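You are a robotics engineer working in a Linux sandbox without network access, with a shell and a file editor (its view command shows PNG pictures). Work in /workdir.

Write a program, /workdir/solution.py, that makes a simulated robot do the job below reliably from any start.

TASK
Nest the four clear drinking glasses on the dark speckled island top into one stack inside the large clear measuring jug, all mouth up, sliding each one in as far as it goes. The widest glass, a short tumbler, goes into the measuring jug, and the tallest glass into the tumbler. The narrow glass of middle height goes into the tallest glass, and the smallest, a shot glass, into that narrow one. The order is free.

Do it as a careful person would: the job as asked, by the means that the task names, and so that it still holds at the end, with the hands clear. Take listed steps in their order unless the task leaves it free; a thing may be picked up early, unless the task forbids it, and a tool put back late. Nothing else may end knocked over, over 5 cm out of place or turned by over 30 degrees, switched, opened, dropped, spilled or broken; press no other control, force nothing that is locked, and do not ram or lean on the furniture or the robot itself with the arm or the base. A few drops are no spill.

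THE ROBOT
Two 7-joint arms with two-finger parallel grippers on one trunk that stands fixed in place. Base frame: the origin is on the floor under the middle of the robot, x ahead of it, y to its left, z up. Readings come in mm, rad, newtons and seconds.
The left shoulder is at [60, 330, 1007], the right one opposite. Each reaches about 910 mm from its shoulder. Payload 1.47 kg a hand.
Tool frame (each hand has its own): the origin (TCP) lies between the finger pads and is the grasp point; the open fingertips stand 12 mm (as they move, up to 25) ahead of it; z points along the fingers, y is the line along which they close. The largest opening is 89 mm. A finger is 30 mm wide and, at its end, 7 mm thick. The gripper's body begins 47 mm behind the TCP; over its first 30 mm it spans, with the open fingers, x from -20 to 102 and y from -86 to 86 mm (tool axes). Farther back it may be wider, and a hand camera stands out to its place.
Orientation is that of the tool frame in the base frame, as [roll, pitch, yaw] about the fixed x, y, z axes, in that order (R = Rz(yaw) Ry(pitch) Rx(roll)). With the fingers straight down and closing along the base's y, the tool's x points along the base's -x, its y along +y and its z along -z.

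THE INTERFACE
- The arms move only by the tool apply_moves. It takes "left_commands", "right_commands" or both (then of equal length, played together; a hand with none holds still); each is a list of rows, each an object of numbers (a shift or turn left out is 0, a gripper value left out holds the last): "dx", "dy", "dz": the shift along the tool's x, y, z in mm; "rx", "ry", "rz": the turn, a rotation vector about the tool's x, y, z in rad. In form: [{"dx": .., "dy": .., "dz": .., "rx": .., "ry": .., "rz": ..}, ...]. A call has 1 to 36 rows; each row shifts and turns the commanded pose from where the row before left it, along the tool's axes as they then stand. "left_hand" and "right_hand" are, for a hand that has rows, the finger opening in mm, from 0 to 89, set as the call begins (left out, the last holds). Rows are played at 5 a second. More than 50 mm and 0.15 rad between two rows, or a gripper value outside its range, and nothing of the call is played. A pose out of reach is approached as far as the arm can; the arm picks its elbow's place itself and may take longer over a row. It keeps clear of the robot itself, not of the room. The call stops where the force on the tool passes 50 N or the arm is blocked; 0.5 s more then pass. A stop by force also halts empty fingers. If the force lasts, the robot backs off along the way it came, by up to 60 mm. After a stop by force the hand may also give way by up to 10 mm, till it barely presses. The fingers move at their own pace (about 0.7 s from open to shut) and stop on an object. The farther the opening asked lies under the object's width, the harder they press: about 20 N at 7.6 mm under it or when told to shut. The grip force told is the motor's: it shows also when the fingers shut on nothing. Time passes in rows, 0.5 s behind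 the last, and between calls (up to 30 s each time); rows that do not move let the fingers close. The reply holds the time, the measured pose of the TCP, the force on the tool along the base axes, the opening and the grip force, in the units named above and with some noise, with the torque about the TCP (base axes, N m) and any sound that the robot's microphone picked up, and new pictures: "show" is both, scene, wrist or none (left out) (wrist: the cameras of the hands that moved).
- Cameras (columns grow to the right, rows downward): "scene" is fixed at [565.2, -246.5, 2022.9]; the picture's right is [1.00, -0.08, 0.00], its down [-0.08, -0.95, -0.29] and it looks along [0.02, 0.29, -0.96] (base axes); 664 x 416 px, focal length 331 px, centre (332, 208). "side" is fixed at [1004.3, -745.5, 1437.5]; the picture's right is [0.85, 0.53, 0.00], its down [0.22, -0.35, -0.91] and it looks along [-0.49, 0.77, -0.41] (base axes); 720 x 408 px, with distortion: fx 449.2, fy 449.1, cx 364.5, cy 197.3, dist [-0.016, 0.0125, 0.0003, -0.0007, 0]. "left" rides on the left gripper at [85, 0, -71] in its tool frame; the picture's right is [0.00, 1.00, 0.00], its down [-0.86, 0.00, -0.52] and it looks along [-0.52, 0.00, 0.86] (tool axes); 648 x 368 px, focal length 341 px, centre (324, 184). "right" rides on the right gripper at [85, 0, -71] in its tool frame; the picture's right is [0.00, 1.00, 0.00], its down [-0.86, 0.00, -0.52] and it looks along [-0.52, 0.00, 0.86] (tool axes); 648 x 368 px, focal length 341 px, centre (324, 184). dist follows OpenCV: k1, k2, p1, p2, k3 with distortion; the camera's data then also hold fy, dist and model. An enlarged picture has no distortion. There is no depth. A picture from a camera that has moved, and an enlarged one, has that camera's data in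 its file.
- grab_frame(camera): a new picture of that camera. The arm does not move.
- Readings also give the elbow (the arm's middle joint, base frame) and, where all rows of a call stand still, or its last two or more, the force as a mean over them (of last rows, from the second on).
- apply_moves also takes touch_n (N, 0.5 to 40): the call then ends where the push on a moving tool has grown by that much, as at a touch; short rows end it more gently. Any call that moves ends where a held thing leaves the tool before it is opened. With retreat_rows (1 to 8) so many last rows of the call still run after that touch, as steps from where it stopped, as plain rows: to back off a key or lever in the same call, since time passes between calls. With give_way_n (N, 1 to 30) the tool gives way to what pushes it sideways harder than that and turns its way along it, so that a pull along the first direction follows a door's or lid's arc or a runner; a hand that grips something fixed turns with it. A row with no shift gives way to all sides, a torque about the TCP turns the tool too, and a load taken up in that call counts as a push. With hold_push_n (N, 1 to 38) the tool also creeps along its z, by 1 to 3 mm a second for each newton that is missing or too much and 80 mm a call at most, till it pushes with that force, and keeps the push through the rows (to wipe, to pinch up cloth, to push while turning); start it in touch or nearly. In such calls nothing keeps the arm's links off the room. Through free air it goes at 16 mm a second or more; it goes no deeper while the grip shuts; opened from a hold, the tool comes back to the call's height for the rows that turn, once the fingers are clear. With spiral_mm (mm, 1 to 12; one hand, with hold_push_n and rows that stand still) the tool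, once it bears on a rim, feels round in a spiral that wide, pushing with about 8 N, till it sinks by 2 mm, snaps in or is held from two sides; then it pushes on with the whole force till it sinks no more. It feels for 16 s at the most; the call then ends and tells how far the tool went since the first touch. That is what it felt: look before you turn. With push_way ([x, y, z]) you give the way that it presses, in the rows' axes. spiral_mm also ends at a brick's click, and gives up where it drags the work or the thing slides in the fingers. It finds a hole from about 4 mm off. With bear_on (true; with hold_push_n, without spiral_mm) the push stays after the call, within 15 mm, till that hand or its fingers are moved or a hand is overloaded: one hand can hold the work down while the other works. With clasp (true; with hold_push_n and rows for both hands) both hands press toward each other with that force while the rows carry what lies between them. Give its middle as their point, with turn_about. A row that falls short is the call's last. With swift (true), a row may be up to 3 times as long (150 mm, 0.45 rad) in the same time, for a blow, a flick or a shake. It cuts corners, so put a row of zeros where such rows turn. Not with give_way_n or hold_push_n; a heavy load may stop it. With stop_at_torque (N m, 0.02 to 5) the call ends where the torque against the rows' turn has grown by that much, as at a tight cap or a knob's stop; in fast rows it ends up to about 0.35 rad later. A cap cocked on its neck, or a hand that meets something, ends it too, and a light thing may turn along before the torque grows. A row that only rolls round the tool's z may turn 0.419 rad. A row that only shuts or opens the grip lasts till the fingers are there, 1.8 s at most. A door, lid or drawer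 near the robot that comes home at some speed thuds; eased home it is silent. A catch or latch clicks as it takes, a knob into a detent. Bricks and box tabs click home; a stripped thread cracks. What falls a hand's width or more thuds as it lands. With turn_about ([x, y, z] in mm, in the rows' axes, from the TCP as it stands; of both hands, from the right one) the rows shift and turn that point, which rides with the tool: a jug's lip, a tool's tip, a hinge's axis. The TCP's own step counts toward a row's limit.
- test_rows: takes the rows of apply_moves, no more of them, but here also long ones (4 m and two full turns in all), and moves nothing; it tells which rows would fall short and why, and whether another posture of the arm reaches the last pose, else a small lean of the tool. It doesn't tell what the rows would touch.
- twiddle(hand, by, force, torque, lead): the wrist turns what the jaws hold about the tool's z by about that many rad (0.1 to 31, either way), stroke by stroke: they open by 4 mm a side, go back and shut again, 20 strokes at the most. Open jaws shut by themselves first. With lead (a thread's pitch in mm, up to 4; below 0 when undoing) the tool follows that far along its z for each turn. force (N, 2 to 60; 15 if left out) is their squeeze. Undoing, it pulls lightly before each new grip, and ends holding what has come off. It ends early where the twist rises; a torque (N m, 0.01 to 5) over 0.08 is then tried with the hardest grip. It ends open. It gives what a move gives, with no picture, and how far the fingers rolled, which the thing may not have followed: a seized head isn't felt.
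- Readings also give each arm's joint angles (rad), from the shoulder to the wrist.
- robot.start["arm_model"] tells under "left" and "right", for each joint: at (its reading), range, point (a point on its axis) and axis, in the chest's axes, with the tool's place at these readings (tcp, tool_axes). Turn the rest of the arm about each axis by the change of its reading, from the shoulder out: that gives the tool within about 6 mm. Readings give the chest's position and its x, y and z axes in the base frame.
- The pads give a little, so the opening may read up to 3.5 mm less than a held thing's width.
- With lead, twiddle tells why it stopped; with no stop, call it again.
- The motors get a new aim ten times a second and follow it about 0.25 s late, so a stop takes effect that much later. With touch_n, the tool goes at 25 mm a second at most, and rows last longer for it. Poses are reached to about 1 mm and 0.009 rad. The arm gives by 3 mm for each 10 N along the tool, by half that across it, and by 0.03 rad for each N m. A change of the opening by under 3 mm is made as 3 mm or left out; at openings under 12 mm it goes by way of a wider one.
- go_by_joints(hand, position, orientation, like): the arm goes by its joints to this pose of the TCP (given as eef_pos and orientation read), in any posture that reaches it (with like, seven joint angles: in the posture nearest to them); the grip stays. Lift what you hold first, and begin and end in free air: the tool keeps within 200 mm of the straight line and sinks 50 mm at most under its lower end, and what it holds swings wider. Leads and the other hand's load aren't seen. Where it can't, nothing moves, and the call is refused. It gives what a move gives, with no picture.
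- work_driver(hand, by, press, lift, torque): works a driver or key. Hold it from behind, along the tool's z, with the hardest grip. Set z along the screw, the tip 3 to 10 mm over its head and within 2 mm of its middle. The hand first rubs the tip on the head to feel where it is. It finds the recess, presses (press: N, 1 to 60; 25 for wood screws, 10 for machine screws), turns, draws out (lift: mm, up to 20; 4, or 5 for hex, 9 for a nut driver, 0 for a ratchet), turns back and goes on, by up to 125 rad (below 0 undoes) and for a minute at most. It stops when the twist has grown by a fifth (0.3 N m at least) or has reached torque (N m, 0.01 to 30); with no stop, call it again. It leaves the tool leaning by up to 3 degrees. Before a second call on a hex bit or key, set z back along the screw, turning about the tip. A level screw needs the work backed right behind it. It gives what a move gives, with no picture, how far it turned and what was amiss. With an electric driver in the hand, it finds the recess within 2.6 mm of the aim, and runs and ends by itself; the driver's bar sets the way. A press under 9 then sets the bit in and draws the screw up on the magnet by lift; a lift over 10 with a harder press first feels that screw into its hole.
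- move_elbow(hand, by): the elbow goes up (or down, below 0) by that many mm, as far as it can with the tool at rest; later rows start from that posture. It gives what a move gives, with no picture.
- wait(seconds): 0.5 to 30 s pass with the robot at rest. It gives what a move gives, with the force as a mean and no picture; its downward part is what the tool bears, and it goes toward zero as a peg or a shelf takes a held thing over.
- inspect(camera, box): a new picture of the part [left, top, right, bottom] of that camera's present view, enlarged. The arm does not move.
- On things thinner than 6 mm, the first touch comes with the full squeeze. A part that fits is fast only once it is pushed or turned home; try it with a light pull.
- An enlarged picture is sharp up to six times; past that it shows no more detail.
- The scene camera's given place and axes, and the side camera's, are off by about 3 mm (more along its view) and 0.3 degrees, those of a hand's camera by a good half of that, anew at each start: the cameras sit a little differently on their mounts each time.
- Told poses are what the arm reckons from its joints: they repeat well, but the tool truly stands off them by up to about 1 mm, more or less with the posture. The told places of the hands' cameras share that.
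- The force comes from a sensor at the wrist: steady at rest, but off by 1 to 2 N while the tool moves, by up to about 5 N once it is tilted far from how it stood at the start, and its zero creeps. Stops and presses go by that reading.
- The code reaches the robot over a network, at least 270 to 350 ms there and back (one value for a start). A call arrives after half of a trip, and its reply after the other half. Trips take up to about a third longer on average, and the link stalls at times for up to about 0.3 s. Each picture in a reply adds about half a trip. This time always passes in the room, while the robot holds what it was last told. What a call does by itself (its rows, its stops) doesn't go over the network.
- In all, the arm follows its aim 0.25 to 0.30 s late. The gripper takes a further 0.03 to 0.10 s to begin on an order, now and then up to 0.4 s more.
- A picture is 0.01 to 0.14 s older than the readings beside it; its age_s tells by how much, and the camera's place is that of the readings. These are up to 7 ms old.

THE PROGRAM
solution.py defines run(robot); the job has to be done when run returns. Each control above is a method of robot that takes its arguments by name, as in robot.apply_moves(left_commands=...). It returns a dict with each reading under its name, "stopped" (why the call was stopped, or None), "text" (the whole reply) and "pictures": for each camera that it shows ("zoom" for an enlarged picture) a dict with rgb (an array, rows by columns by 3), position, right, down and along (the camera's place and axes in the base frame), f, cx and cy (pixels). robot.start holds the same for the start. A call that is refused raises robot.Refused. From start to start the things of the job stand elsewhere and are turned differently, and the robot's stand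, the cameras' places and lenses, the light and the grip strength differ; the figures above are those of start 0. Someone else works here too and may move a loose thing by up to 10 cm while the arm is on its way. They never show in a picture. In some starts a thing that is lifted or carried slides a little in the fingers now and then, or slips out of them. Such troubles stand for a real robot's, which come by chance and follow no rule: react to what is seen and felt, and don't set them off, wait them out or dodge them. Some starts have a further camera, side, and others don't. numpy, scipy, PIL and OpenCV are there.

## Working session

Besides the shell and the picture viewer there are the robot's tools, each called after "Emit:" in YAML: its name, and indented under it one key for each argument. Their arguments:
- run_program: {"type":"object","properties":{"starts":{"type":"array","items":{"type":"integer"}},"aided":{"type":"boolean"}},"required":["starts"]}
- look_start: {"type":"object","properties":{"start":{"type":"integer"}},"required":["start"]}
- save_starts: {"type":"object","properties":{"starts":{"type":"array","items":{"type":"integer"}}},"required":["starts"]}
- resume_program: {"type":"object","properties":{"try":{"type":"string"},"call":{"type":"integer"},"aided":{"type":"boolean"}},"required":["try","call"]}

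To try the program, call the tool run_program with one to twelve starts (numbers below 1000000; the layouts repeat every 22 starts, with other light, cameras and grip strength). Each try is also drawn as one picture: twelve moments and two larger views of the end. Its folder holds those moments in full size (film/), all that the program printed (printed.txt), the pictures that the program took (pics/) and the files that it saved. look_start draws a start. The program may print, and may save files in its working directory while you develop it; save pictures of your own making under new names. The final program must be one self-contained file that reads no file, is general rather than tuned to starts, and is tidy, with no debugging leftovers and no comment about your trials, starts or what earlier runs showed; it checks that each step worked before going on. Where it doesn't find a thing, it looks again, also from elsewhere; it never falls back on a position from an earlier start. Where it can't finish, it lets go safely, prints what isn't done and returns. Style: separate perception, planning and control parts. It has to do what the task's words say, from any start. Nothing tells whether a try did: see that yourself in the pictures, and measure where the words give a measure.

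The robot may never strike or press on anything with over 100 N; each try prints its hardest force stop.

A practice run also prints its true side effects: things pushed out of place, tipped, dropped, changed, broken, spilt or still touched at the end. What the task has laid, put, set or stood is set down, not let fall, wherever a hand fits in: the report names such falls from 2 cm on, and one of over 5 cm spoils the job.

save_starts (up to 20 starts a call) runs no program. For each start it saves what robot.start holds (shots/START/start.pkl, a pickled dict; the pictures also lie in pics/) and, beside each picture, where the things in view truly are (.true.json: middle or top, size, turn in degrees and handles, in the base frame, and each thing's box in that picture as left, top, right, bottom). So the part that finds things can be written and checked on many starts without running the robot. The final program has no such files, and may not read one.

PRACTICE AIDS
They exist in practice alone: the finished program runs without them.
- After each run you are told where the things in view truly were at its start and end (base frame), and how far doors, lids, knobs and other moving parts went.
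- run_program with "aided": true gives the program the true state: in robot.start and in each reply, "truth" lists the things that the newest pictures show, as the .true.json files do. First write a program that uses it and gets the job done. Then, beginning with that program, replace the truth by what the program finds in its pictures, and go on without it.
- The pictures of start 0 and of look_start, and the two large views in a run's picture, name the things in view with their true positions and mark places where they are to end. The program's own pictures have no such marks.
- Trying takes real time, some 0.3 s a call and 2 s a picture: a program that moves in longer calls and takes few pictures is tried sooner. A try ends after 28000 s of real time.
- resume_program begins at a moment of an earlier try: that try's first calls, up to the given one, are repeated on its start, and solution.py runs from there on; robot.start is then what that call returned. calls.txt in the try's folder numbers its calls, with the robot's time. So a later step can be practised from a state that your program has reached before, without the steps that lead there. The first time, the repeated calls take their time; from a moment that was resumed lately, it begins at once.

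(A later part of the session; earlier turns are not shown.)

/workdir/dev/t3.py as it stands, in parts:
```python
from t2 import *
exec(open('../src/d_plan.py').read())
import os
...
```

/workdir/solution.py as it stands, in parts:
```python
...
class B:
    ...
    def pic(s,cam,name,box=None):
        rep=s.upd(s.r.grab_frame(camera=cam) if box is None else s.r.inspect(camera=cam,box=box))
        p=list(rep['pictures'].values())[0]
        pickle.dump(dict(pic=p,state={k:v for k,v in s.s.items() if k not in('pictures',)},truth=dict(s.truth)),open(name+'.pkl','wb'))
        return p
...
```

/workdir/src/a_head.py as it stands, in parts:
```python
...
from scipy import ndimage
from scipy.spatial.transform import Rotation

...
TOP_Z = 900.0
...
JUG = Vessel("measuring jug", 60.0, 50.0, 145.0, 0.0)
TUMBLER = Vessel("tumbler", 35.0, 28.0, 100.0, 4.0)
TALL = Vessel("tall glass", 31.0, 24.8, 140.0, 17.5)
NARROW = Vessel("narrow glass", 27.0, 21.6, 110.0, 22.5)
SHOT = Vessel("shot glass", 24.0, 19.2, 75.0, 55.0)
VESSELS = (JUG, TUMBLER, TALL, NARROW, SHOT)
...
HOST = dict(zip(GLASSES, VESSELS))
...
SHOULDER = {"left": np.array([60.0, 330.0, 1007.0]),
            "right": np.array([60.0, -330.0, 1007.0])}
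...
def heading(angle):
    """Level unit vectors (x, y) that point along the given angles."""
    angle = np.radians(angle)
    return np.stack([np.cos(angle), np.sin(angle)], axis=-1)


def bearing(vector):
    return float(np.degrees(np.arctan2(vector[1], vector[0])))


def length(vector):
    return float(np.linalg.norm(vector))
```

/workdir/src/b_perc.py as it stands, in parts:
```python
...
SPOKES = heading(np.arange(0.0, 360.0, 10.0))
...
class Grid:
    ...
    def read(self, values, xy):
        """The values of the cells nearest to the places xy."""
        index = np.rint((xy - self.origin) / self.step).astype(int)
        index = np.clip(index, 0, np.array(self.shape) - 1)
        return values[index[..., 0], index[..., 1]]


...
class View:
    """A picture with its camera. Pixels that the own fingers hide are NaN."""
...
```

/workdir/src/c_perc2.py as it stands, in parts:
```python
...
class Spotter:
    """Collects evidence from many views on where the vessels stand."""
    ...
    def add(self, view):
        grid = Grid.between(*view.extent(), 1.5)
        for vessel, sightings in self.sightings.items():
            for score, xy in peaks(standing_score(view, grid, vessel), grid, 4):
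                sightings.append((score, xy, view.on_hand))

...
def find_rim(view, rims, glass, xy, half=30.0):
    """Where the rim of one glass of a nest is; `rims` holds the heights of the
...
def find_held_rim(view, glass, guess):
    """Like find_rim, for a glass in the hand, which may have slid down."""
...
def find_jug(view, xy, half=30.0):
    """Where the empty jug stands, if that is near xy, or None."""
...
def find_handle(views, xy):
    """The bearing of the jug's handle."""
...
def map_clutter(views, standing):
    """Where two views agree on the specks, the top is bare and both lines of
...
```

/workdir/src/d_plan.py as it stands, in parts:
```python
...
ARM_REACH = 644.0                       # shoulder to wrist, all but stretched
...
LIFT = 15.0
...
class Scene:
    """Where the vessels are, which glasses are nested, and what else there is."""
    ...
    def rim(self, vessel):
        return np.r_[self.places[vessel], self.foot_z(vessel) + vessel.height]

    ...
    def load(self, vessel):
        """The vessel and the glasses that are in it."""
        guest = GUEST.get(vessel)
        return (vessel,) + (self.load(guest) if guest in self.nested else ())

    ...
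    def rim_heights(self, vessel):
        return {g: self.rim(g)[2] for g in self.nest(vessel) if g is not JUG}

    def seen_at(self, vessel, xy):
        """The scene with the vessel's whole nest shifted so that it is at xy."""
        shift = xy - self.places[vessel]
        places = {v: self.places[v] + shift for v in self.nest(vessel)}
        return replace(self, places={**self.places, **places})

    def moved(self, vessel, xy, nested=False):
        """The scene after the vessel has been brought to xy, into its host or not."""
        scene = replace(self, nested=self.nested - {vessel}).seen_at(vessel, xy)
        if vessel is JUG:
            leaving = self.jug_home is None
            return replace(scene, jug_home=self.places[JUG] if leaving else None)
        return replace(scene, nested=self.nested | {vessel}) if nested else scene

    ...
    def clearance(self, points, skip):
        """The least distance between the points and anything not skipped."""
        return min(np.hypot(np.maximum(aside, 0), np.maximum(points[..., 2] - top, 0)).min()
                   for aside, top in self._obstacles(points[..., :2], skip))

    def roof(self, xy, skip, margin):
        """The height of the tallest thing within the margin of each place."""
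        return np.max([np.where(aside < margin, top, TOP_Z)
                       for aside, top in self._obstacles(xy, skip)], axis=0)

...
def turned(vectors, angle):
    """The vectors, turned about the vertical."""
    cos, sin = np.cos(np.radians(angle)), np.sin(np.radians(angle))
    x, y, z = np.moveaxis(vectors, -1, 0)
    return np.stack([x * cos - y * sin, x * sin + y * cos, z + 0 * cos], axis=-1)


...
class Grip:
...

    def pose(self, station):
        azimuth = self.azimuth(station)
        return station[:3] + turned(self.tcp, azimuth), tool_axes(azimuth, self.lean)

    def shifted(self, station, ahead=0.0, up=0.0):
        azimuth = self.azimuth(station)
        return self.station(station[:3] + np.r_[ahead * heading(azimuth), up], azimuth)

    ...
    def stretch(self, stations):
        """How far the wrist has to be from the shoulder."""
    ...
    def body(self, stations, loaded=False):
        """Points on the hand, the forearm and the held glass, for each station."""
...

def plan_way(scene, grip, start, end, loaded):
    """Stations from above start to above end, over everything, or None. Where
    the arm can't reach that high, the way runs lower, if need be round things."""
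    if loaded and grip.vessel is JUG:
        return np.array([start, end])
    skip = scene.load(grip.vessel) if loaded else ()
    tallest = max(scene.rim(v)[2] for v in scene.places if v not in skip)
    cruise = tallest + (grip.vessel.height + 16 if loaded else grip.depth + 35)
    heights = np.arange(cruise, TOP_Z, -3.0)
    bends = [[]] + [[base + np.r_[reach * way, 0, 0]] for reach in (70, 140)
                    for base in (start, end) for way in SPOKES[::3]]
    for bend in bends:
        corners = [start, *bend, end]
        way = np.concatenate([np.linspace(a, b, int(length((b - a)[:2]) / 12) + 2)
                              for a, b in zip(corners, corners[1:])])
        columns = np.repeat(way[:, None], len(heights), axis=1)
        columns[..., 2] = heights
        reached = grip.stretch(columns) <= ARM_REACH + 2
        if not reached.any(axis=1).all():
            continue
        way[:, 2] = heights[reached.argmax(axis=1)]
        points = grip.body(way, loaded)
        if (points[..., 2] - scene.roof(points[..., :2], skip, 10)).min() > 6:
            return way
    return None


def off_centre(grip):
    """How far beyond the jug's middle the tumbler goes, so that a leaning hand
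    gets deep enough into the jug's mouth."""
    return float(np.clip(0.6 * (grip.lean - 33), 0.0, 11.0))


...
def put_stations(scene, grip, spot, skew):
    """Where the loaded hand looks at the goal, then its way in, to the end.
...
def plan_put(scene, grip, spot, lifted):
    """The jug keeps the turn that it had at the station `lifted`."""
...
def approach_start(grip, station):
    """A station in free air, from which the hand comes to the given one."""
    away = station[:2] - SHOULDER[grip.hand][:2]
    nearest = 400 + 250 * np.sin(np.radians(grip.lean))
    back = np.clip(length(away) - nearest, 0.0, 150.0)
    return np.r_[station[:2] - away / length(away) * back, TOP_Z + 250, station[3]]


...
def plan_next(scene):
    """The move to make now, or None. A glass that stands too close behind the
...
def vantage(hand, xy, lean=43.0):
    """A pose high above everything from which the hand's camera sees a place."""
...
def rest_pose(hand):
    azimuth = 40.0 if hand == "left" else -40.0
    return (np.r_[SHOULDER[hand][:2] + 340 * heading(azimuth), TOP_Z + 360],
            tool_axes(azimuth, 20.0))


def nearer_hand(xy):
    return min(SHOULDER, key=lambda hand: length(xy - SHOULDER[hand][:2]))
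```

```bash
cd /workdir && python - <<'E'
s=open('src/d_plan.py').read()
a=s.index('def plan_way');b=s.index('def off_centre')
s=s[:a]+'''def high_way(grip, corners, height):
    """Stations along the corners, at that height or as high as the arm gets."""
    way = np.concatenate([np.linspace(a, b, int(length((b - a)[:2]) / 12) + 2)
                          for a, b in zip(corners, corners[1:])])
    heights = np.arange(height, TOP_Z, -3.0)
    columns = np.repeat(way[:, None], len(heights), axis=1)
    columns[..., 2] = heights
    way[:, 2] = heights[np.maximum(grip.stretch(columns), ARM_REACH + 2).argmin(axis=1)]
    return way


def plan_way(scene, grip, start, end, loaded):
    """Stations from above start to above end, over everything, or None. Where
    the arm can't reach that high, the way runs lower, if need be round things."""
    if loaded and grip.vessel is JUG:
        return np.array([start, end])
    skip = scene.load(grip.vessel) if loaded else ()
    tallest = max(scene.rim(v)[2] for v in scene.places if v not in skip)
    height = tallest + (grip.vessel.height + 16 if loaded else grip.depth + 35)
    bends = [[]] + [[base + np.r_[reach * way, 0, 0]] for reach in (70, 140)
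                    for base in (start, end) for way in SPOKES[::3]]
    for bend in bends:
        way = high_way(grip, [start, *bend, end], height)
        if grip.stretch(way).max() > ARM_REACH + 2:
            continue
        points = grip.body(way, loaded)
        if (points[..., 2] - scene.roof(points[..., :2], skip, 10)).min() > 6:
            return way
    return None


'''+s[b:]
s=s.replace('''    def pose(self, station):
''','''    def station_of(self, tcp, axes):
        azimuth = bearing(axes[:, 1]) + 90
        station = self.station(tcp - turned(self.tcp, azimuth), azimuth)
        return np.r_[station[:3], (station[3] + 180) % 360 - 180]

    def pose(self, station):
''')
open('src/d_plan.py','w').write(s)
E
cat > src/e_ctrl.py <<'E'


# ----------------------------------------------------------------------------
# Control
# ----------------------------------------------------------------------------

MAX_ROWS, MAX_TURN = 36, 0.12
FAST, LOADED, GENTLE, CREEP = 45.0, 28.0, 5.0, 2.0      # mm a row
TOUCH = 4.0                                             # N
ELBOW_UP = [-0.35, -0.5, 0.0, 1.7, 0.0, 1.5, 0.0]


class Surprise(Exception):
    """A step has not gone as planned."""


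def rows_through(poses, step):
    """Rows of apply_moves that lead from the first pose through the others."""
    points = np.array([point for point, _ in poses])
    turns = Rotation.from_matrix([axes for _, axes in poses])
    spans = np.maximum(np.linalg.norm(np.diff(points, axis=0), axis=1) / step,
                       (turns[:-1].inv() * turns[1:]).magnitude() / MAX_TURN)
    marks = np.r_[0.0, np.cumsum(spans + 1e-6)]
    ticks = np.linspace(0.0, marks[-1], int(np.ceil(marks[-1])) + 1)
    points = np.stack([np.interp(ticks, marks, values) for values in points.T], axis=1)
    turns = Slerp(marks, turns)(ticks)
    back = turns[:-1].inv()
    rows = np.c_[back.apply(np.diff(points, axis=0)), (back * turns[1:]).as_rotvec()]
    return [dict(zip(("dx", "dy", "dz", "rx", "ry", "rz"), row)) for row in rows.tolist()]


class Arm:
    """One arm with its fingers and its camera."""

    def __init__(self, robot, hand):
        self.robot, self.hand = robot, hand
        self.parked = False
        self._note(robot.start)

    def _note(self, reply):
        self.tcp = np.array(reply[f"{self.hand}_eef_pos"], float)
        self.axes = Rotation.from_euler("xyz", reply[f"{self.hand}_orientation"]).as_matrix()
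        self.gap = reply[f"{self.hand}_finger_gap"]
        return reply

    def _play(self, rows, **options):
        reply = self.robot.apply_moves(**{f"{self.hand}_commands": rows}, **options)
        return self._note(reply)["stopped"]

    def follow(self, poses, step, **options):
        """Moves through the poses. Gives why it was stopped, or None."""
        self.parked = False
        rows = rows_through([(self.tcp, self.axes), *poses], step)
        for first in range(0, len(rows), MAX_ROWS):
            stopped = self._play(rows[first:first + MAX_ROWS], **options)
            if stopped:
                return stopped
        return None

    def go(self, poses, step):
        """Moves through free air."""
        stopped = self.follow(poses, step)
        if stopped or length(self.tcp - poses[-1][0]) > 8:
            raise Surprise(stopped or f"the {self.hand} hand fell short")

    def feel(self, poses, step=GENTLE):
        """Moves slowly. Gives whether a touch has ended the move."""
        return self.follow(poses, step, touch_n=TOUCH) is not None

    def swing(self, tcp, axes):
        """Goes to a high pose in an arc round the shoulder."""
        middle = SHOULDER[self.hand][:2]
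        ends = [(length(p[:2] - middle), bearing(p[:2] - middle), p[2])
                for p in (self.tcp, tcp)]
        turns = Rotation.from_euler("z", [[-end[1]] for end in ends], degrees=True)
        between = Slerp([0, 1], turns * Rotation.from_matrix([self.axes, axes]))
        poses = []
        for share, (reach, azimuth, z) in zip(np.linspace(0, 1, 11), np.linspace(*ends, 11)):
            turn = Rotation.from_euler("z", azimuth, degrees=True) * between(share)
            poses.append((np.r_[middle + reach * heading(azimuth), z], turn.as_matrix()))
        self.go(poses[1:], FAST)

    def set_gap(self, gap):
        """Works the fingers and waits till they are at rest."""
        self._play([{}] * 3, **{f"{self.hand}_hand": float(gap)})
        for _ in range(3):
            before = self.gap
            if abs(self.gap - gap) < 1.5:
                break
            self._play([{}])
            if abs(self.gap - before) < 0.5:
                break

    def park(self):
        if self.parked:
            return
        tcp, axes = rest_pose(self.hand)
        try:
            self._note(self.robot.go_by_joints(
                hand=self.hand, position=tcp.tolist(), like=ELBOW_UP,
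                orientation=Rotation.from_matrix(axes).as_euler("xyz").tolist()))
        except self.robot.Refused:
            self.swing(tcp, axes)
        self.parked = True

    def view(self):
        reply = self._note(self.robot.grab_frame(camera=self.hand))
        return View(reply["pictures"][self.hand], (self.tcp, self.axes, self.gap))


class Job:
    """Looks, plans and moves, one glass at a time, till the stack stands."""

    MAX_MOVES = 24

    def __init__(self, robot):
        self.robot = robot
        self.arms = {hand: Arm(robot, hand) for hand in SHOULDER}
        self.scene = None

    def use(self, hand):
        """The arm, with the other one out of its way."""
        for arm in self.arms.values():
            if arm.hand != hand:
                arm.park()
        return self.arms[hand]

    # Looking

    def overview(self):
        """The scene camera's view, put together from four enlarged quarters."""
        rows, columns = self.robot.start["pictures"]["scene"]["rgb"].shape[:2]
        tiles = [[self.robot.inspect(camera="scene", box=[
            left, top, left + columns // 2, top + rows // 2])["pictures"]["zoom"]
            for left in (0, columns // 2)] for top in (0, rows // 2)]
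        rgb = np.vstack([np.hstack([tile["rgb"] for tile in row]) for row in tiles])
        return View({**tiles[0][0], "rgb": rgb})

    def look_at(self, places, looked):
        """Views of those places from above that are not yet among `looked`."""
        def sweep(xy):
            hand = nearer_hand(xy)
            return hand, bearing(xy - SHOULDER[hand][:2]) * -np.sign(SHOULDER[hand][1])

        for xy in sorted(places, key=sweep):
            if all(length(xy - other) > 100 for other in looked):
                looked.append(xy)
                arm = self.use(nearer_hand(xy))
                arm.swing(*vantage(arm.hand, xy))
                yield arm.view()

    def survey(self):
        views, looked = [self.overview()], []
        for arm in self.arms.values():
            arm.park()
        spotter = Spotter(VESSELS)
        spotter.add(views[0])
        for wide in (False, False, True, False):
            verdict = spotter.verdict()
            places = [side for xy, _ in verdict.values() for side in flanks(xy)]
            if wide and not all(sure for _, sure in verdict.values()):
                places = search_places()
            for view in self.look_at(places, looked):
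                views.append(view)
                spotter.add(view)
        places = {vessel: xy for vessel, (xy, _) in spotter.verdict().items()}
        self.scene = Scene(places, find_handle(views, places[JUG]),
                           map_clutter(views, places))

    def locate(self, view, vessel):
        """Corrects the vessel's place from a near view. Gives how far off it was."""
        scene = self.scene
        xy = scene.places[vessel]
        for half in (20.0, 130.0):
            found = (find_jug(view, xy, half) if vessel is JUG
                     else find_rim(view, scene.rim_heights(vessel), vessel, xy, half))
            if found is not None:
                self.scene = scene.seen_at(vessel, found[:2])
                return length(found[:2] - xy)
        raise Surprise(f"the {vessel.name} is not where it was")

    # Moving

    def station(self, grip):
        arm = self.arms[grip.hand]
        return grip.station_of(arm.tcp, arm.axes)

    def check_hold(self, grip):
        if abs(self.arms[grip.hand].gap - grip.width) > 4.5:
            raise Surprise(f"the {grip.vessel.name} is not in the hand")

    def travel(self, grip, end, loaded):
        """Goes up, across and down to a station."""
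        arm = self.arms[grip.hand]
        way = plan_way(self.scene, grip, self.station(grip), end, loaded)
        if way is None:
            raise Surprise(f"no way is free for the {grip.hand} hand")
        for leg in (way[:1], way[1:]):
            arm.go([grip.pose(station) for station in leg], LOADED if loaded else FAST)
        if way[-1][2] > end[2] + 2 and arm.feel([grip.pose(end)]):
            raise Surprise(f"the {grip.hand} hand has met something")

    def withdraw(self, grip):
        """Takes the empty hand up and back into free air."""
        arm, station = self.arms[grip.hand], self.station(grip)
        free = approach_start(grip, station)
        way = high_way(grip, [station, free], max(free[2], station[2]))
        for leg in (way[:1], way[1:]):
            arm.follow([grip.pose(station) for station in leg], LOADED)

    def take(self, move):
        """Grips and lifts the vessel. Gives False if it stands elsewhere now."""
        grip, (hover, grasp, _) = move.grip, move.pick
        arm = self.use(grip.hand)
        arm.set_gap(grip.open_gap)
        arm.swing(*grip.pose(approach_start(grip, hover)))
        self.travel(grip, hover, False)
        if self.locate(arm.view(), grip.vessel) > 10:
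            return False
        grasp = grip.station(self.scene.rim(grip.vessel), grip.azimuth(grasp))
        for station in (grip.shifted(grasp, up=grip.depth + 3), grasp):
            if arm.feel([grip.pose(station)]):
                raise Surprise(f"the fingers have met the {grip.vessel.name}")
        arm.set_gap(0.0)
        self.check_hold(grip)
        arm.go([grip.pose(grip.shifted(grasp, -3.0, LIFT))], GENTLE)
        self.check_hold(grip)
        return True

    def let_go(self, grip):
        arm = self.arms[grip.hand]
        arm.set_gap(grip.width + 10)

    def stand(self, grip, spot):
        """Sets the held vessel down on the top."""
        arm = self.arms[grip.hand]
        _, put = plan_put(self.scene, grip, spot, self.station(grip))
        if put is None:
            raise Surprise(f"the {grip.vessel.name} can't be set down there")
        self.travel(grip, put[0], True)
        self.check_hold(grip)
        arm.feel([grip.pose(grip.shifted(put[1], up=-6.0))], CREEP)
        self.let_go(grip)
        self.scene = self.scene.moved(grip.vessel, spot)

    def nest(self, grip):
        """Slides the held glass into its host."""
        arm, glass = self.arms[grip.hand], grip.vessel
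        for _ in range(4):
            _, put = plan_put(self.scene, grip, None, None)
            if put is None:
                raise Surprise(f"the {HOST[glass].name} is out of this hand's reach")
            self.travel(grip, put[0], True)
            view = arm.view()
            self.check_hold(grip)
            if self.locate(view, HOST[glass]) < 10:
                break
        put = put_stations(self.scene, grip, None, put[-1][3])
        nominal = self.station(grip)[:3]
        held = find_held_rim(view, glass, nominal)
        if held is not None:
            put[:, :3] -= held - nominal
        end = put[-1]
        arm.go([grip.pose(put[1])], 15.0)
        arm.view()
        touched = any(arm.feel([grip.pose(station)]) for station in put[2:-1])
        touched = touched or arm.feel([grip.pose(grip.shifted(end, up=25.0))])
        touched = touched or arm.feel([grip.pose(grip.shifted(end, up=-6.0))], CREEP)
        self.check_hold(grip)
        short = self.station(grip)[2] - end[2]
        print("short", short, touched)
        if short > 35:
            raise Surprise(f"the {glass.name} has not gone in")
        self.let_go(grip)
        self.scene = self.scene.moved(glass, self.station(grip)[:2], True)

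    def check_placed(self, grip):
        arm = self.arms[grip.hand]
        station = self.station(grip)
        arm.go([grip.pose(grip.shifted(station, up=grip.depth + 35))], 15.0)
        self.locate(arm.view(), grip.vessel)

    def carry_out(self, move):
        grip = move.grip
        if self.take(move):
            if move.spot is None:
                self.nest(grip)
            else:
                self.stand(grip, move.spot)
            self.check_placed(grip)
        self.withdraw(grip)

    def work(self):
        self.survey()
        for _ in range(self.MAX_MOVES):
            move = plan_next(self.scene)
            if move is None:
                break
            try:
                self.carry_out(move)
            except Surprise as surprise:
                print("SURPRISE", surprise)
                self.arms[move.grip.hand].view()
                self.withdraw(move.grip)
                self.arms[move.grip.hand].view()
                break
        for arm in self.arms.values():
            arm.park()


def run(robot):
    Job(robot).work()
E
sed -i 's/^from scipy.spatial.transform import Rotation$/from scipy.spatial.transform import Rotation, Slerp/' src/a_head.py
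cat > dev/log.py <<'E'


# ---------------- development overlay ----------------
import pickle, sys, time, traceback
np.set_printoptions(precision=1,suppress=True,linewidth=200)
NM={JUG:'measuring jug',TUMBLER:'tumbler',TALL:'tall glass',NARROW:'cider glass',SHOT:'tot glass'}
class Proxy:
    def __init__(s,r):
        s.r=r;s.start=r.start;s.Refused=r.Refused;s.truth={};s.n=0;s.last=r.start;s.upd(r.start);s.grip=None;s.old={}
    def upd(s,rep):
        s.fresh=set()
        for k in rep.get('truth') or []:
            s.truth[k['name']+('' if 'centre' in k else ' top')]=k
            if 'centre' in k:s.fresh.add(k['name'])
    def place(s,v):
        if v is JUG:return np.array(s.truth['measuring jug top']['top'][:2])
        return np.array(s.truth[NM[v]]['centre'][:2])
    def __getattr__(s,name):
        def call(**k):
            rep=getattr(s.r,name)(**k);s.n+=1;s.upd(rep)
            if 'clock' in rep:s.last=rep
            who=[f.name for f in traceback.extract_stack()[:-1] if f.name not in('_play','follow','<genexpr>','<listcomp>','carry_out','work','run')][-2:]
            h=k.get('hand') or k.get('camera') or ('left' if 'left_commands' in k else 'right')
            line='%3d t%5.1f %s %s'%(s.n,s.last['clock'],'/'.join(who),h[0])
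            if h in SHOULDER and h+'_eef_pos' in rep:
                line+=' %s gap %.1f/%.0f F%s q%s'%(np.array(rep[h+'_eef_pos']),rep[h+'_finger_gap'],rep[h+'_grip_force'],np.array(rep[h+'_force']),np.array(rep[h+'_joint angles']))
                g=s.grip
                if g and g.hand==h and NM[g.vessel] in s.fresh and rep[h+'_grip_force']>5:
                    t=s.truth[NM[g.vessel]];ax=Rotation.from_euler('xyz',rep[h+'_orientation']).as_matrix();st=g.station_of(np.array(rep[h+'_eef_pos']),ax)
                    line+=' HELD %s tilt %s'%(turned(np.r_[s.place(g.vessel),t['centre'][2]+g.vessel.height/2]-st[:3],-g.azimuth(st)),t['tilt'])
            for v in VESSELS:
                if NM[v] in s.fresh and not(s.grip and v in JOB.scene.load(s.grip.vessel) and rep.get(s.grip.hand+'_grip_force',0)>5 and rep[s.grip.hand+'_finger_gap']>3):
                    t=s.truth[NM[v]];p=np.r_[t['centre'],t['tilt']]
                    if v in s.old and length(p-s.old[v])>2.5:line+=' [%s now %s]'%(v.name,p.astype(int))
                    if v not in s.old or length(p-s.old[v])>2.5:s.old[v]=p
            if rep.get('stopped'):line+=' STOP '+('touch' if 'as much as was asked' in rep['stopped'] else rep['stopped'])
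            for l in rep['text'].split('\n'):
                if 'sound' in l or 'heard' in l:line+=' SOUND '+l
            print(line)
            if rep.get('pictures'):
                p=dict(list(rep['pictures'].values())[0]);p['rgb']=cv2.imencode('.png',p['rgb'])[1]
                sc=JOB.scene
                pickle.dump(dict(pic=p,hand=h,who=who,state={a:b for a,b in s.last.items() if a not in('pictures','text','truth')},truth=dict(s.truth),fresh=s.fresh,
                    grip=s.grip and (s.grip.hand,s.grip.vessel.name,s.grip.lean,s.grip.side),nested=sc and [v.name for v in sc.nested],places=sc and {v.name:q for v,q in sc.places.items()}),open('p%03d_%s.pkl'%(s.n,who[0] if who[1]=='view' else who[1]),'wb'))
            return rep
        return call
def wrap(name,truthf):
    f=globals()[name]
    def g(*a,**k):
        r=f(*a,**k)
        t=truthf(*a,**k) if PX.truth else None
        print('      ',name,r,'' if t is None else 'true %s err %s'%(t,None if r is None else r-t))
        return t if CHEAT and t is not None else r
    globals()[name]=g
def trim(v):
    t=PX.truth[NM[v]];return np.r_[t['centre'][:2],t['centre'][2]+v.height/2]
wrap('find_rim',lambda view,rims,glass,*a:trim(glass))
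wrap('find_held_rim',lambda view,glass,*a:trim(glass))
wrap('find_jug',lambda *a:PX.place(JUG))
_co=Job.carry_out
def co(self,m):
    g=PX.grip=m.grip
    print('MOVE %s %s%s L%d s%d sk%d,%d c%d $%.0f'%(g.hand,g.vessel.name,'' if m.spot is None else str(m.spot.astype(int)),g.lean,g.side,m.pick[1][3],m.put[-1][3],self.scene.clearance(g.body(m.pick),self.scene.load(g.vessel)),m.cost),'cpu %.0f'%time.process_time())
    return _co(self,m)
co.__name__='carry_out'
Job.carry_out=co
def run(robot):
    global PX,JOB
    PX=Proxy(robot);JOB=Job(PX)
    JOB.work()
E
cat > build.sh <<'E'
#!/bin/bash
# build.sh final | dev | cheat
cd /workdir
cat src/a_head.py src/b_perc.py src/c_perc2.py src/d_plan.py src/e_ctrl.py > solution.py
if [ "$1" != final ]; then cat dev/log.py >> solution.py; [ "$1" = cheat ] && echo "CHEAT=True" >> solution.py || echo "CHEAT=False" >> solution.py; fi
python -c "import solution"
E
chmod +x build.sh; ./build.sh cheat
```

```text
(no output)
```

Emit:
run_program:
  starts: [3,9,0]
  aided: true

```text
start 3: the program crashed; ended at 10 s after 6 calls; force stops 0; side effects: none; picture: runs/010_start3/film.png
truly, at the start (base frame, mm): tumbler middle [516.0, 269.0, 950.0], turned -111.0 degrees; measuring jug top [612.0, 0.0, 904.0], turned 0.0 degrees; tall glass middle [537.0, -252.0, 970.0], turned -14.0 degrees; tumbler top [516.0, 269.0, 908.0], turned -111.0 degrees; cider glass middle [542.0, 486.0, 955.0], turned 176.0 degrees; tall glass top [537.0, -252.0, 908.0], turned -14.0 degrees; tot glass middle [727.0, -110.0, 938.0], turned -19.0 degrees; cider glass top [542.0, 486.0, 908.0], turned 176.0 degrees; measuring jug middle [627.0, 0.0, 972.0], turned 0.0 degrees
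truly, at the end (base frame, mm): tumbler middle [516.0, 269.0, 950.0], turned -111.0 degrees; measuring jug top [612.0, 0.0, 904.0], turned 0.0 degrees; tall glass middle [537.0, -252.0, 970.0], turned -14.0 degrees; tumbler top [516.0, 269.0, 908.0], turned -111.0 degrees; cider glass middle [542.0, 486.0, 955.0], turned 176.0 degrees; tall glass top [537.0, -252.0, 908.0], turned -14.0 degrees; tot glass middle [727.0, -110.0, 938.0], turned -19.0 degrees; cider glass top [542.0, 486.0, 908.0], turned 176.0 degrees
  1 t  0.0 survey/overview s
  2 t  0.0 survey/overview s
  3 t  0.0 survey/overview s
  4 t  0.0 survey/overview s
  5 t  5.5 survey/park l [ 320.5  548.8 1259.8] gap 88.7/0 F[0.3 0.  0. ] q[-0.5 -0.6 -0.1  1.8 -0.1  1.6  0.1]
  6 t  9.4 survey/park r [ 319.9 -549.  1260.5] gap 88.7/0 F[-0.1  0.4  0.4] q[-0.5 -0.6 -0.1  1.8 -0.1  1.6  0.1]
Traceback (most recent call last):
  File "solution.py", line 1329, in run
    JOB.work()
    ~~~~~~~~^^
  File "solution.py", line 1241, in work
    self.survey()
    ~~~~~~~~~~~^^
  File "solution.py", line 1107, in survey
    places = [side for xy, _ in verdict.values() for side in flanks(xy)]
                                                             ^^^^^^
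NameError: name 'flanks' is not defined

start 9: the program crashed; ended at 10 s after 6 calls; force stops 0; side effects: none; picture: runs/010_start9/film.png
truly, at the start (base frame, mm): tumbler middle [607.0, 164.0, 950.0], turned 170.0 degrees; measuring jug top [735.0, -171.0, 904.0], turned 0.0 degrees; tall glass middle [553.0, -386.0, 970.0], turned -59.0 degrees; tumbler top [607.0, 164.0, 908.0], turned 170.0 degrees; cider glass middle [538.0, 368.0, 955.0], turned -78.0 degrees; tall glass top [553.0, -386.0, 908.0], turned -59.0 degrees; tot glass middle [920.0, -196.0, 938.0], turned 122.0 degrees; cider glass top [538.0, 368.0, 908.0], turned -78.0 degrees
truly, at the end (base frame, mm): tumbler middle [607.0, 164.0, 950.0], turned 170.0 degrees; measuring jug top [735.0, -171.0, 904.0], turned 0.0 degrees; tall glass middle [553.0, -386.0, 970.0], turned -59.0 degrees; tumbler top [607.0, 164.0, 908.0], turned 170.0 degrees; cider glass middle [538.0, 368.0, 955.0], turned -78.0 degrees; tall glass top [553.0, -386.0, 908.0], turned -59.0 degrees; tot glass middle [920.0, -196.0, 938.0], turned 122.0 degrees; cider glass top [538.0, 368.0, 908.0], turned -78.0 degrees
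  1 t  0.0 survey/overview s
  2 t  0.0 survey/overview s
  3 t  0.0 survey/overview s
  4 t  0.0 survey/overview s
  5 t  5.6 survey/park l [ 320.2  548.4 1260.4] gap 88.7/0 F[0.1 0.1 0.4] q[-0.5 -0.6 -0.1  1.8 -0.1  1.6  0.1]
  6 t  9.5 survey/park r [ 320.  -549.1 1260. ] gap 88.7/0 F[-0.1  0.2  0. ] q[-0.5 -0.6 -0.1  1.8 -0.1  1.6  0.1]
Traceback (most recent call last):
  File "solution.py", line 1329, in run
    JOB.work()
    ~~~~~~~~^^
  File "solution.py", line 1241, in work
    self.survey()
    ~~~~~~~~~~~^^
  File "solution.py", line 1107, in survey
    places = [side for xy, _ in verdict.values() for side in flanks(xy)]
                                                             ^^^^^^
NameError: name 'flanks' is not defined

start 0: the program crashed; ended at 10 s after 6 calls; force stops 0; side effects: none; picture: runs/010_start0/film.png
truly, at the start (base frame, mm): tumbler middle [513.0, 159.0, 950.0], turned 97.0 degrees; measuring jug top [895.0, 61.0, 904.0], turned 33.0 degrees; tall glass middle [626.0, -320.0, 970.0], turned -148.0 degrees; tumbler top [513.0, 159.0, 908.0], turned 97.0 degrees; cider glass middle [565.0, 404.0, 955.0], turned 106.0 degrees; tall glass top [626.0, -320.0, 908.0], turned -148.0 degrees; tot glass middle [911.0, -86.0, 938.0], turned -109.0 degrees; cider glass top [565.0, 404.0, 908.0], turned 106.0 degrees
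truly, at the end (base frame, mm): tumbler middle [513.0, 159.0, 950.0], turned 97.0 degrees; measuring jug top [895.0, 61.0, 904.0], turned 33.0 degrees; tall glass middle [626.0, -320.0, 970.0], turned -148.0 degrees; tumbler top [513.0, 159.0, 908.0], turned 97.0 degrees; cider glass middle [565.0, 404.0, 955.0], turned 106.0 degrees; tall glass top [626.0, -320.0, 908.0], turned -148.0 degrees; tot glass middle [911.0, -86.0, 938.0], turned -109.0 degrees; cider glass top [565.0, 404.0, 908.0], turned 106.0 degrees
  1 t  0.0 survey/overview s
  2 t  0.0 survey/overview s
  3 t  0.0 survey/overview s
  4 t  0.0 survey/overview s
  5 t  5.8 survey/park l [ 320.2  548.4 1260.1] gap 88.8/0 F[0.2 0.  0.5] q[-0.5 -0.6 -0.1  1.8 -0.1  1.6  0.1]
  6 t  9.8 survey/park r [ 320.6 -548.4 1259.7] gap 88.8/0 F[-0.2 -0.1  0. ] q[-0.5 -0.6 -0.1  1.8 -0.1  1.6  0.1]
Traceback (most recent call last):
  File "solution.py", line 1329, in run
    JOB.work()
    ~~~~~~~~^^
  File "solution.py", line 1241, in work
    self.survey()
    ~~~~~~~~~~~^^
  File "solution.py", line 1107, in survey
    places = [side for xy, _ in verdict.values() for side in flanks(xy)]
                                                             ^^^^^^
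NameError: name 'flanks' is not defined
```

```bash
cd /workdir && cat >> src/d_plan.py <<'E'


def flanks(xy):
    """Two places left and right of xy, from above which it is seen from both sides."""
    aside = 70.0 * heading(bearing(xy - SHOULDER[nearer_hand(xy)][:2]) + 90)
    return [xy + aside, xy - aside]


def search_places():
    """Places from above which all that the arms reach is seen."""
    return [shoulder[:2] + reach * heading(azimuth * np.sign(shoulder[1]))
            for shoulder in SHOULDER.values()
            for azimuth in (-20, 5, 30, 55) for reach in (450, 750)]
E
python - <<'E'
s=open('dev/log.py').read()
s=s.replace("NM={JUG","_print=print\ndef print(*a):\n    with open('log.txt','a') as f:_print(*a,file=f)\n    if str(a[0]).startswith(('SURP','Not','The')):_print(*a)\nNM={JUG",1)
open('dev/log.py','w').write(s)
E
./build.sh cheat; python -m pyflakes solution.py
```

```text
python3.13: No module named pyflakes
```

Emit:
run_program:
  starts: [3,9,0]
  aided: true

```text
start 3: the program crashed; ended at 12 s after 8 calls; force stops 0; side effects: none; picture: runs/011_start3/film.png
truly, at the start (base frame, mm): tumbler middle [516.0, 269.0, 950.0], turned -111.0 degrees; measuring jug top [612.0, 0.0, 904.0], turned 0.0 degrees; tall glass middle [537.0, -252.0, 970.0], turned -14.0 degrees; tumbler top [516.0, 269.0, 908.0], turned -111.0 degrees; cider glass middle [542.0, 486.0, 955.0], turned 176.0 degrees; tall glass top [537.0, -252.0, 908.0], turned -14.0 degrees; tot glass middle [727.0, -110.0, 938.0], turned -19.0 degrees; cider glass top [542.0, 486.0, 908.0], turned 176.0 degrees; measuring jug middle [627.0, 0.0, 972.0], turned 0.0 degrees
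truly, at the end (base frame, mm): tumbler middle [516.0, 269.0, 950.0], turned -111.0 degrees; measuring jug top [612.0, 0.0, 904.0], turned 0.0 degrees; tall glass middle [537.0, -252.0, 970.0], turned -14.0 degrees; tumbler top [516.0, 269.0, 908.0], turned -111.0 degrees; cider glass middle [542.0, 486.0, 955.0], turned 176.0 degrees; tall glass top [537.0, -252.0, 908.0], turned -14.0 degrees; tot glass middle [727.0, -110.0, 938.0], turned -19.0 degrees; cider glass top [542.0, 486.0, 908.0], turned 176.0 degrees; egg middle [678.0, 427.0, 936.0], turned -176.0 degrees
Traceback (most recent call last):
  File "solution.py", line 1346, in run
    JOB.work()
    ~~~~~~~~^^
  File "solution.py", line 1254, in work
    self.survey()
    ~~~~~~~~~~~^^
  File "solution.py", line 1123, in survey
    for view in self.look_at(places, looked):
                ~~~~~~~~~~~~^^^^^^^^^^^^^^^^
  File "solution.py", line 1110, in look_at
    yield arm.view()
          ~~~~~~~~^^
  File "solution.py", line 1067, in view
    reply = self._note(self.robot.grab_frame(camera=self.hand))
  File "solution.py", line 1001, in _note
    self.tcp = np.array(reply[f"{self.hand}_eef_pos"], float)
                        ~~~~~^^^^^^^^^^^^^^^^^^^^^^^^
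KeyError: 'left_eef_pos'

start 9: the program crashed; ended at 13 s after 8 calls; force stops 0; side effects: none; picture: runs/011_start9/film.png
truly, at the start (base frame, mm): tumbler middle [607.0, 164.0, 950.0], turned 170.0 degrees; measuring jug top [735.0, -171.0, 904.0], turned 0.0 degrees; tall glass middle [553.0, -386.0, 970.0], turned -59.0 degrees; tumbler top [607.0, 164.0, 908.0], turned 170.0 degrees; cider glass middle [538.0, 368.0, 955.0], turned -78.0 degrees; tall glass top [553.0, -386.0, 908.0], turned -59.0 degrees; tot glass middle [920.0, -196.0, 938.0], turned 122.0 degrees; cider glass top [538.0, 368.0, 908.0], turned -78.0 degrees
truly, at the end (base frame, mm): tumbler middle [607.0, 164.0, 950.0], turned 170.0 degrees; measuring jug top [735.0, -171.0, 904.0], turned 0.0 degrees; tall glass middle [553.0, -386.0, 970.0], turned -59.0 degrees; tumbler top [607.0, 164.0, 908.0], turned 170.0 degrees; cider glass middle [538.0, 368.0, 955.0], turned -78.0 degrees; tall glass top [553.0, -386.0, 908.0], turned -59.0 degrees; tot glass middle [920.0, -196.0, 938.0], turned 122.0 degrees; cider glass top [538.0, 368.0, 908.0], turned -78.0 degrees
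Traceback (most recent call last):
  File "solution.py", line 1346, in run
    JOB.work()
    ~~~~~~~~^^
  File "solution.py", line 1254, in work
    self.survey()
    ~~~~~~~~~~~^^
  File "solution.py", line 1123, in survey
    for view in self.look_at(places, looked):
                ~~~~~~~~~~~~^^^^^^^^^^^^^^^^
  File "solution.py", line 1110, in look_at
    yield arm.view()
          ~~~~~~~~^^
  File "solution.py", line 1067, in view
    reply = self._note(self.robot.grab_frame(camera=self.hand))
  File "solution.py", line 1001, in _note
    self.tcp = np.array(reply[f"{self.hand}_eef_pos"], float)
                        ~~~~~^^^^^^^^^^^^^^^^^^^^^^^^
KeyError: 'left_eef_pos'

start 0: the program crashed; ended at 13 s after 8 calls; force stops 0; side effects: none; picture: runs/011_start0/film.png
truly, at the start (base frame, mm): tumbler middle [513.0, 159.0, 950.0], turned 97.0 degrees; measuring jug top [895.0, 61.0, 904.0], turned 33.0 degrees; tall glass middle [626.0, -320.0, 970.0], turned -148.0 degrees; tumbler top [513.0, 159.0, 908.0], turned 97.0 degrees; cider glass middle [565.0, 404.0, 955.0], turned 106.0 degrees; tall glass top [626.0, -320.0, 908.0], turned -148.0 degrees; tot glass middle [911.0, -86.0, 938.0], turned -109.0 degrees; cider glass top [565.0, 404.0, 908.0], turned 106.0 degrees
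truly, at the end (base frame, mm): tumbler middle [513.0, 159.0, 950.0], turned 97.0 degrees; measuring jug top [895.0, 61.0, 904.0], turned 33.0 degrees; tall glass middle [626.0, -320.0, 970.0], turned -148.0 degrees; tumbler top [513.0, 159.0, 908.0], turned 97.0 degrees; cider glass middle [565.0, 404.0, 955.0], turned 106.0 degrees; tall glass top [626.0, -320.0, 908.0], turned -148.0 degrees; tot glass middle [911.0, -86.0, 938.0], turned -109.0 degrees; cider glass top [565.0, 404.0, 908.0], turned 106.0 degrees
Traceback (most recent call last):
  File "solution.py", line 1346, in run
    JOB.work()
    ~~~~~~~~^^
  File "solution.py", line 1254, in work
    self.survey()
    ~~~~~~~~~~~^^
  File "solution.py", line 1123, in survey
    for view in self.look_at(places, looked):
                ~~~~~~~~~~~~^^^^^^^^^^^^^^^^
  File "solution.py", line 1110, in look_at
    yield arm.view()
          ~~~~~~~~^^
  File "solution.py", line 1067, in view
    reply = self._note(self.robot.grab_frame(camera=self.hand))
  File "solution.py", line 1001, in _note
    self.tcp = np.array(reply[f"{self.hand}_eef_pos"], float)
                        ~~~~~^^^^^^^^^^^^^^^^^^^^^^^^
KeyError: 'left_eef_pos'
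```

```bash
cd /workdir && python - <<'E'
s=open('src/e_ctrl.py').read()
s=s.replace('''        reply = self.robot.apply_moves(**{f"{self.hand}_commands": rows}, **options)
        return self._note(reply)["stopped"]
''','''        return self._note(
            self.robot.apply_moves(**{f"{self.hand}_commands": rows}, **options))
''').replace('''MAX_ROWS], **options)
''','''MAX_ROWS], **options)["stopped"]
''').replace('''self._note(self.robot.grab_frame(camera=self.hand))''','''self._play([{}], show="wrist")''')
open('src/e_ctrl.py','w').write(s)
E
./build.sh cheat
```

```text
(no output)
```

Emit:
run_program:
  starts: [9]
  aided: true

```text
start 9: the program ran to its end; ended at 373 s after 184 calls; force stops 0; side effects: none; picture: runs/012_start9/film.png
truly, at the start (base frame, mm): tumbler middle [607.0, 164.0, 950.0], turned 170.0 degrees; measuring jug top [735.0, -171.0, 904.0], turned 0.0 degrees; tall glass middle [553.0, -386.0, 970.0], turned -59.0 degrees; tumbler top [607.0, 164.0, 908.0], turned 170.0 degrees; cider glass middle [538.0, 368.0, 955.0], turned -78.0 degrees; tall glass top [553.0, -386.0, 908.0], turned -59.0 degrees; tot glass middle [920.0, -196.0, 938.0], turned 122.0 degrees; cider glass top [538.0, 368.0, 908.0], turned -78.0 degrees
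truly, at the end (base frame, mm): tumbler middle [735.0, -166.0, 954.0], turned 143.0 degrees; measuring jug top [735.0, -165.0, 904.0], turned 0.0 degrees; tall glass middle [735.0, -165.0, 990.0], turned -40.0 degrees; tumbler top [735.0, -166.0, 912.0], turned 143.0 degrees; cider glass middle [735.0, -165.0, 995.0], turned -116.0 degrees; tall glass top [735.0, -165.0, 928.0], turned -40.0 degrees; tot glass middle [735.0, -165.0, 1018.0], turned 134.0 degrees; cider glass top [735.0, -165.0, 947.0], turned -116.0 degrees
truly, parts that move: baking spoon drawer slides from 0 (shut) to 257 (open) mm: 0 at the start, 0 to 0 on the way, 0 at the end; napkin drawer slides from 0 (shut) to 257 (open) mm: 0 at the start, 0 to 0 on the way, 0 at the end
```

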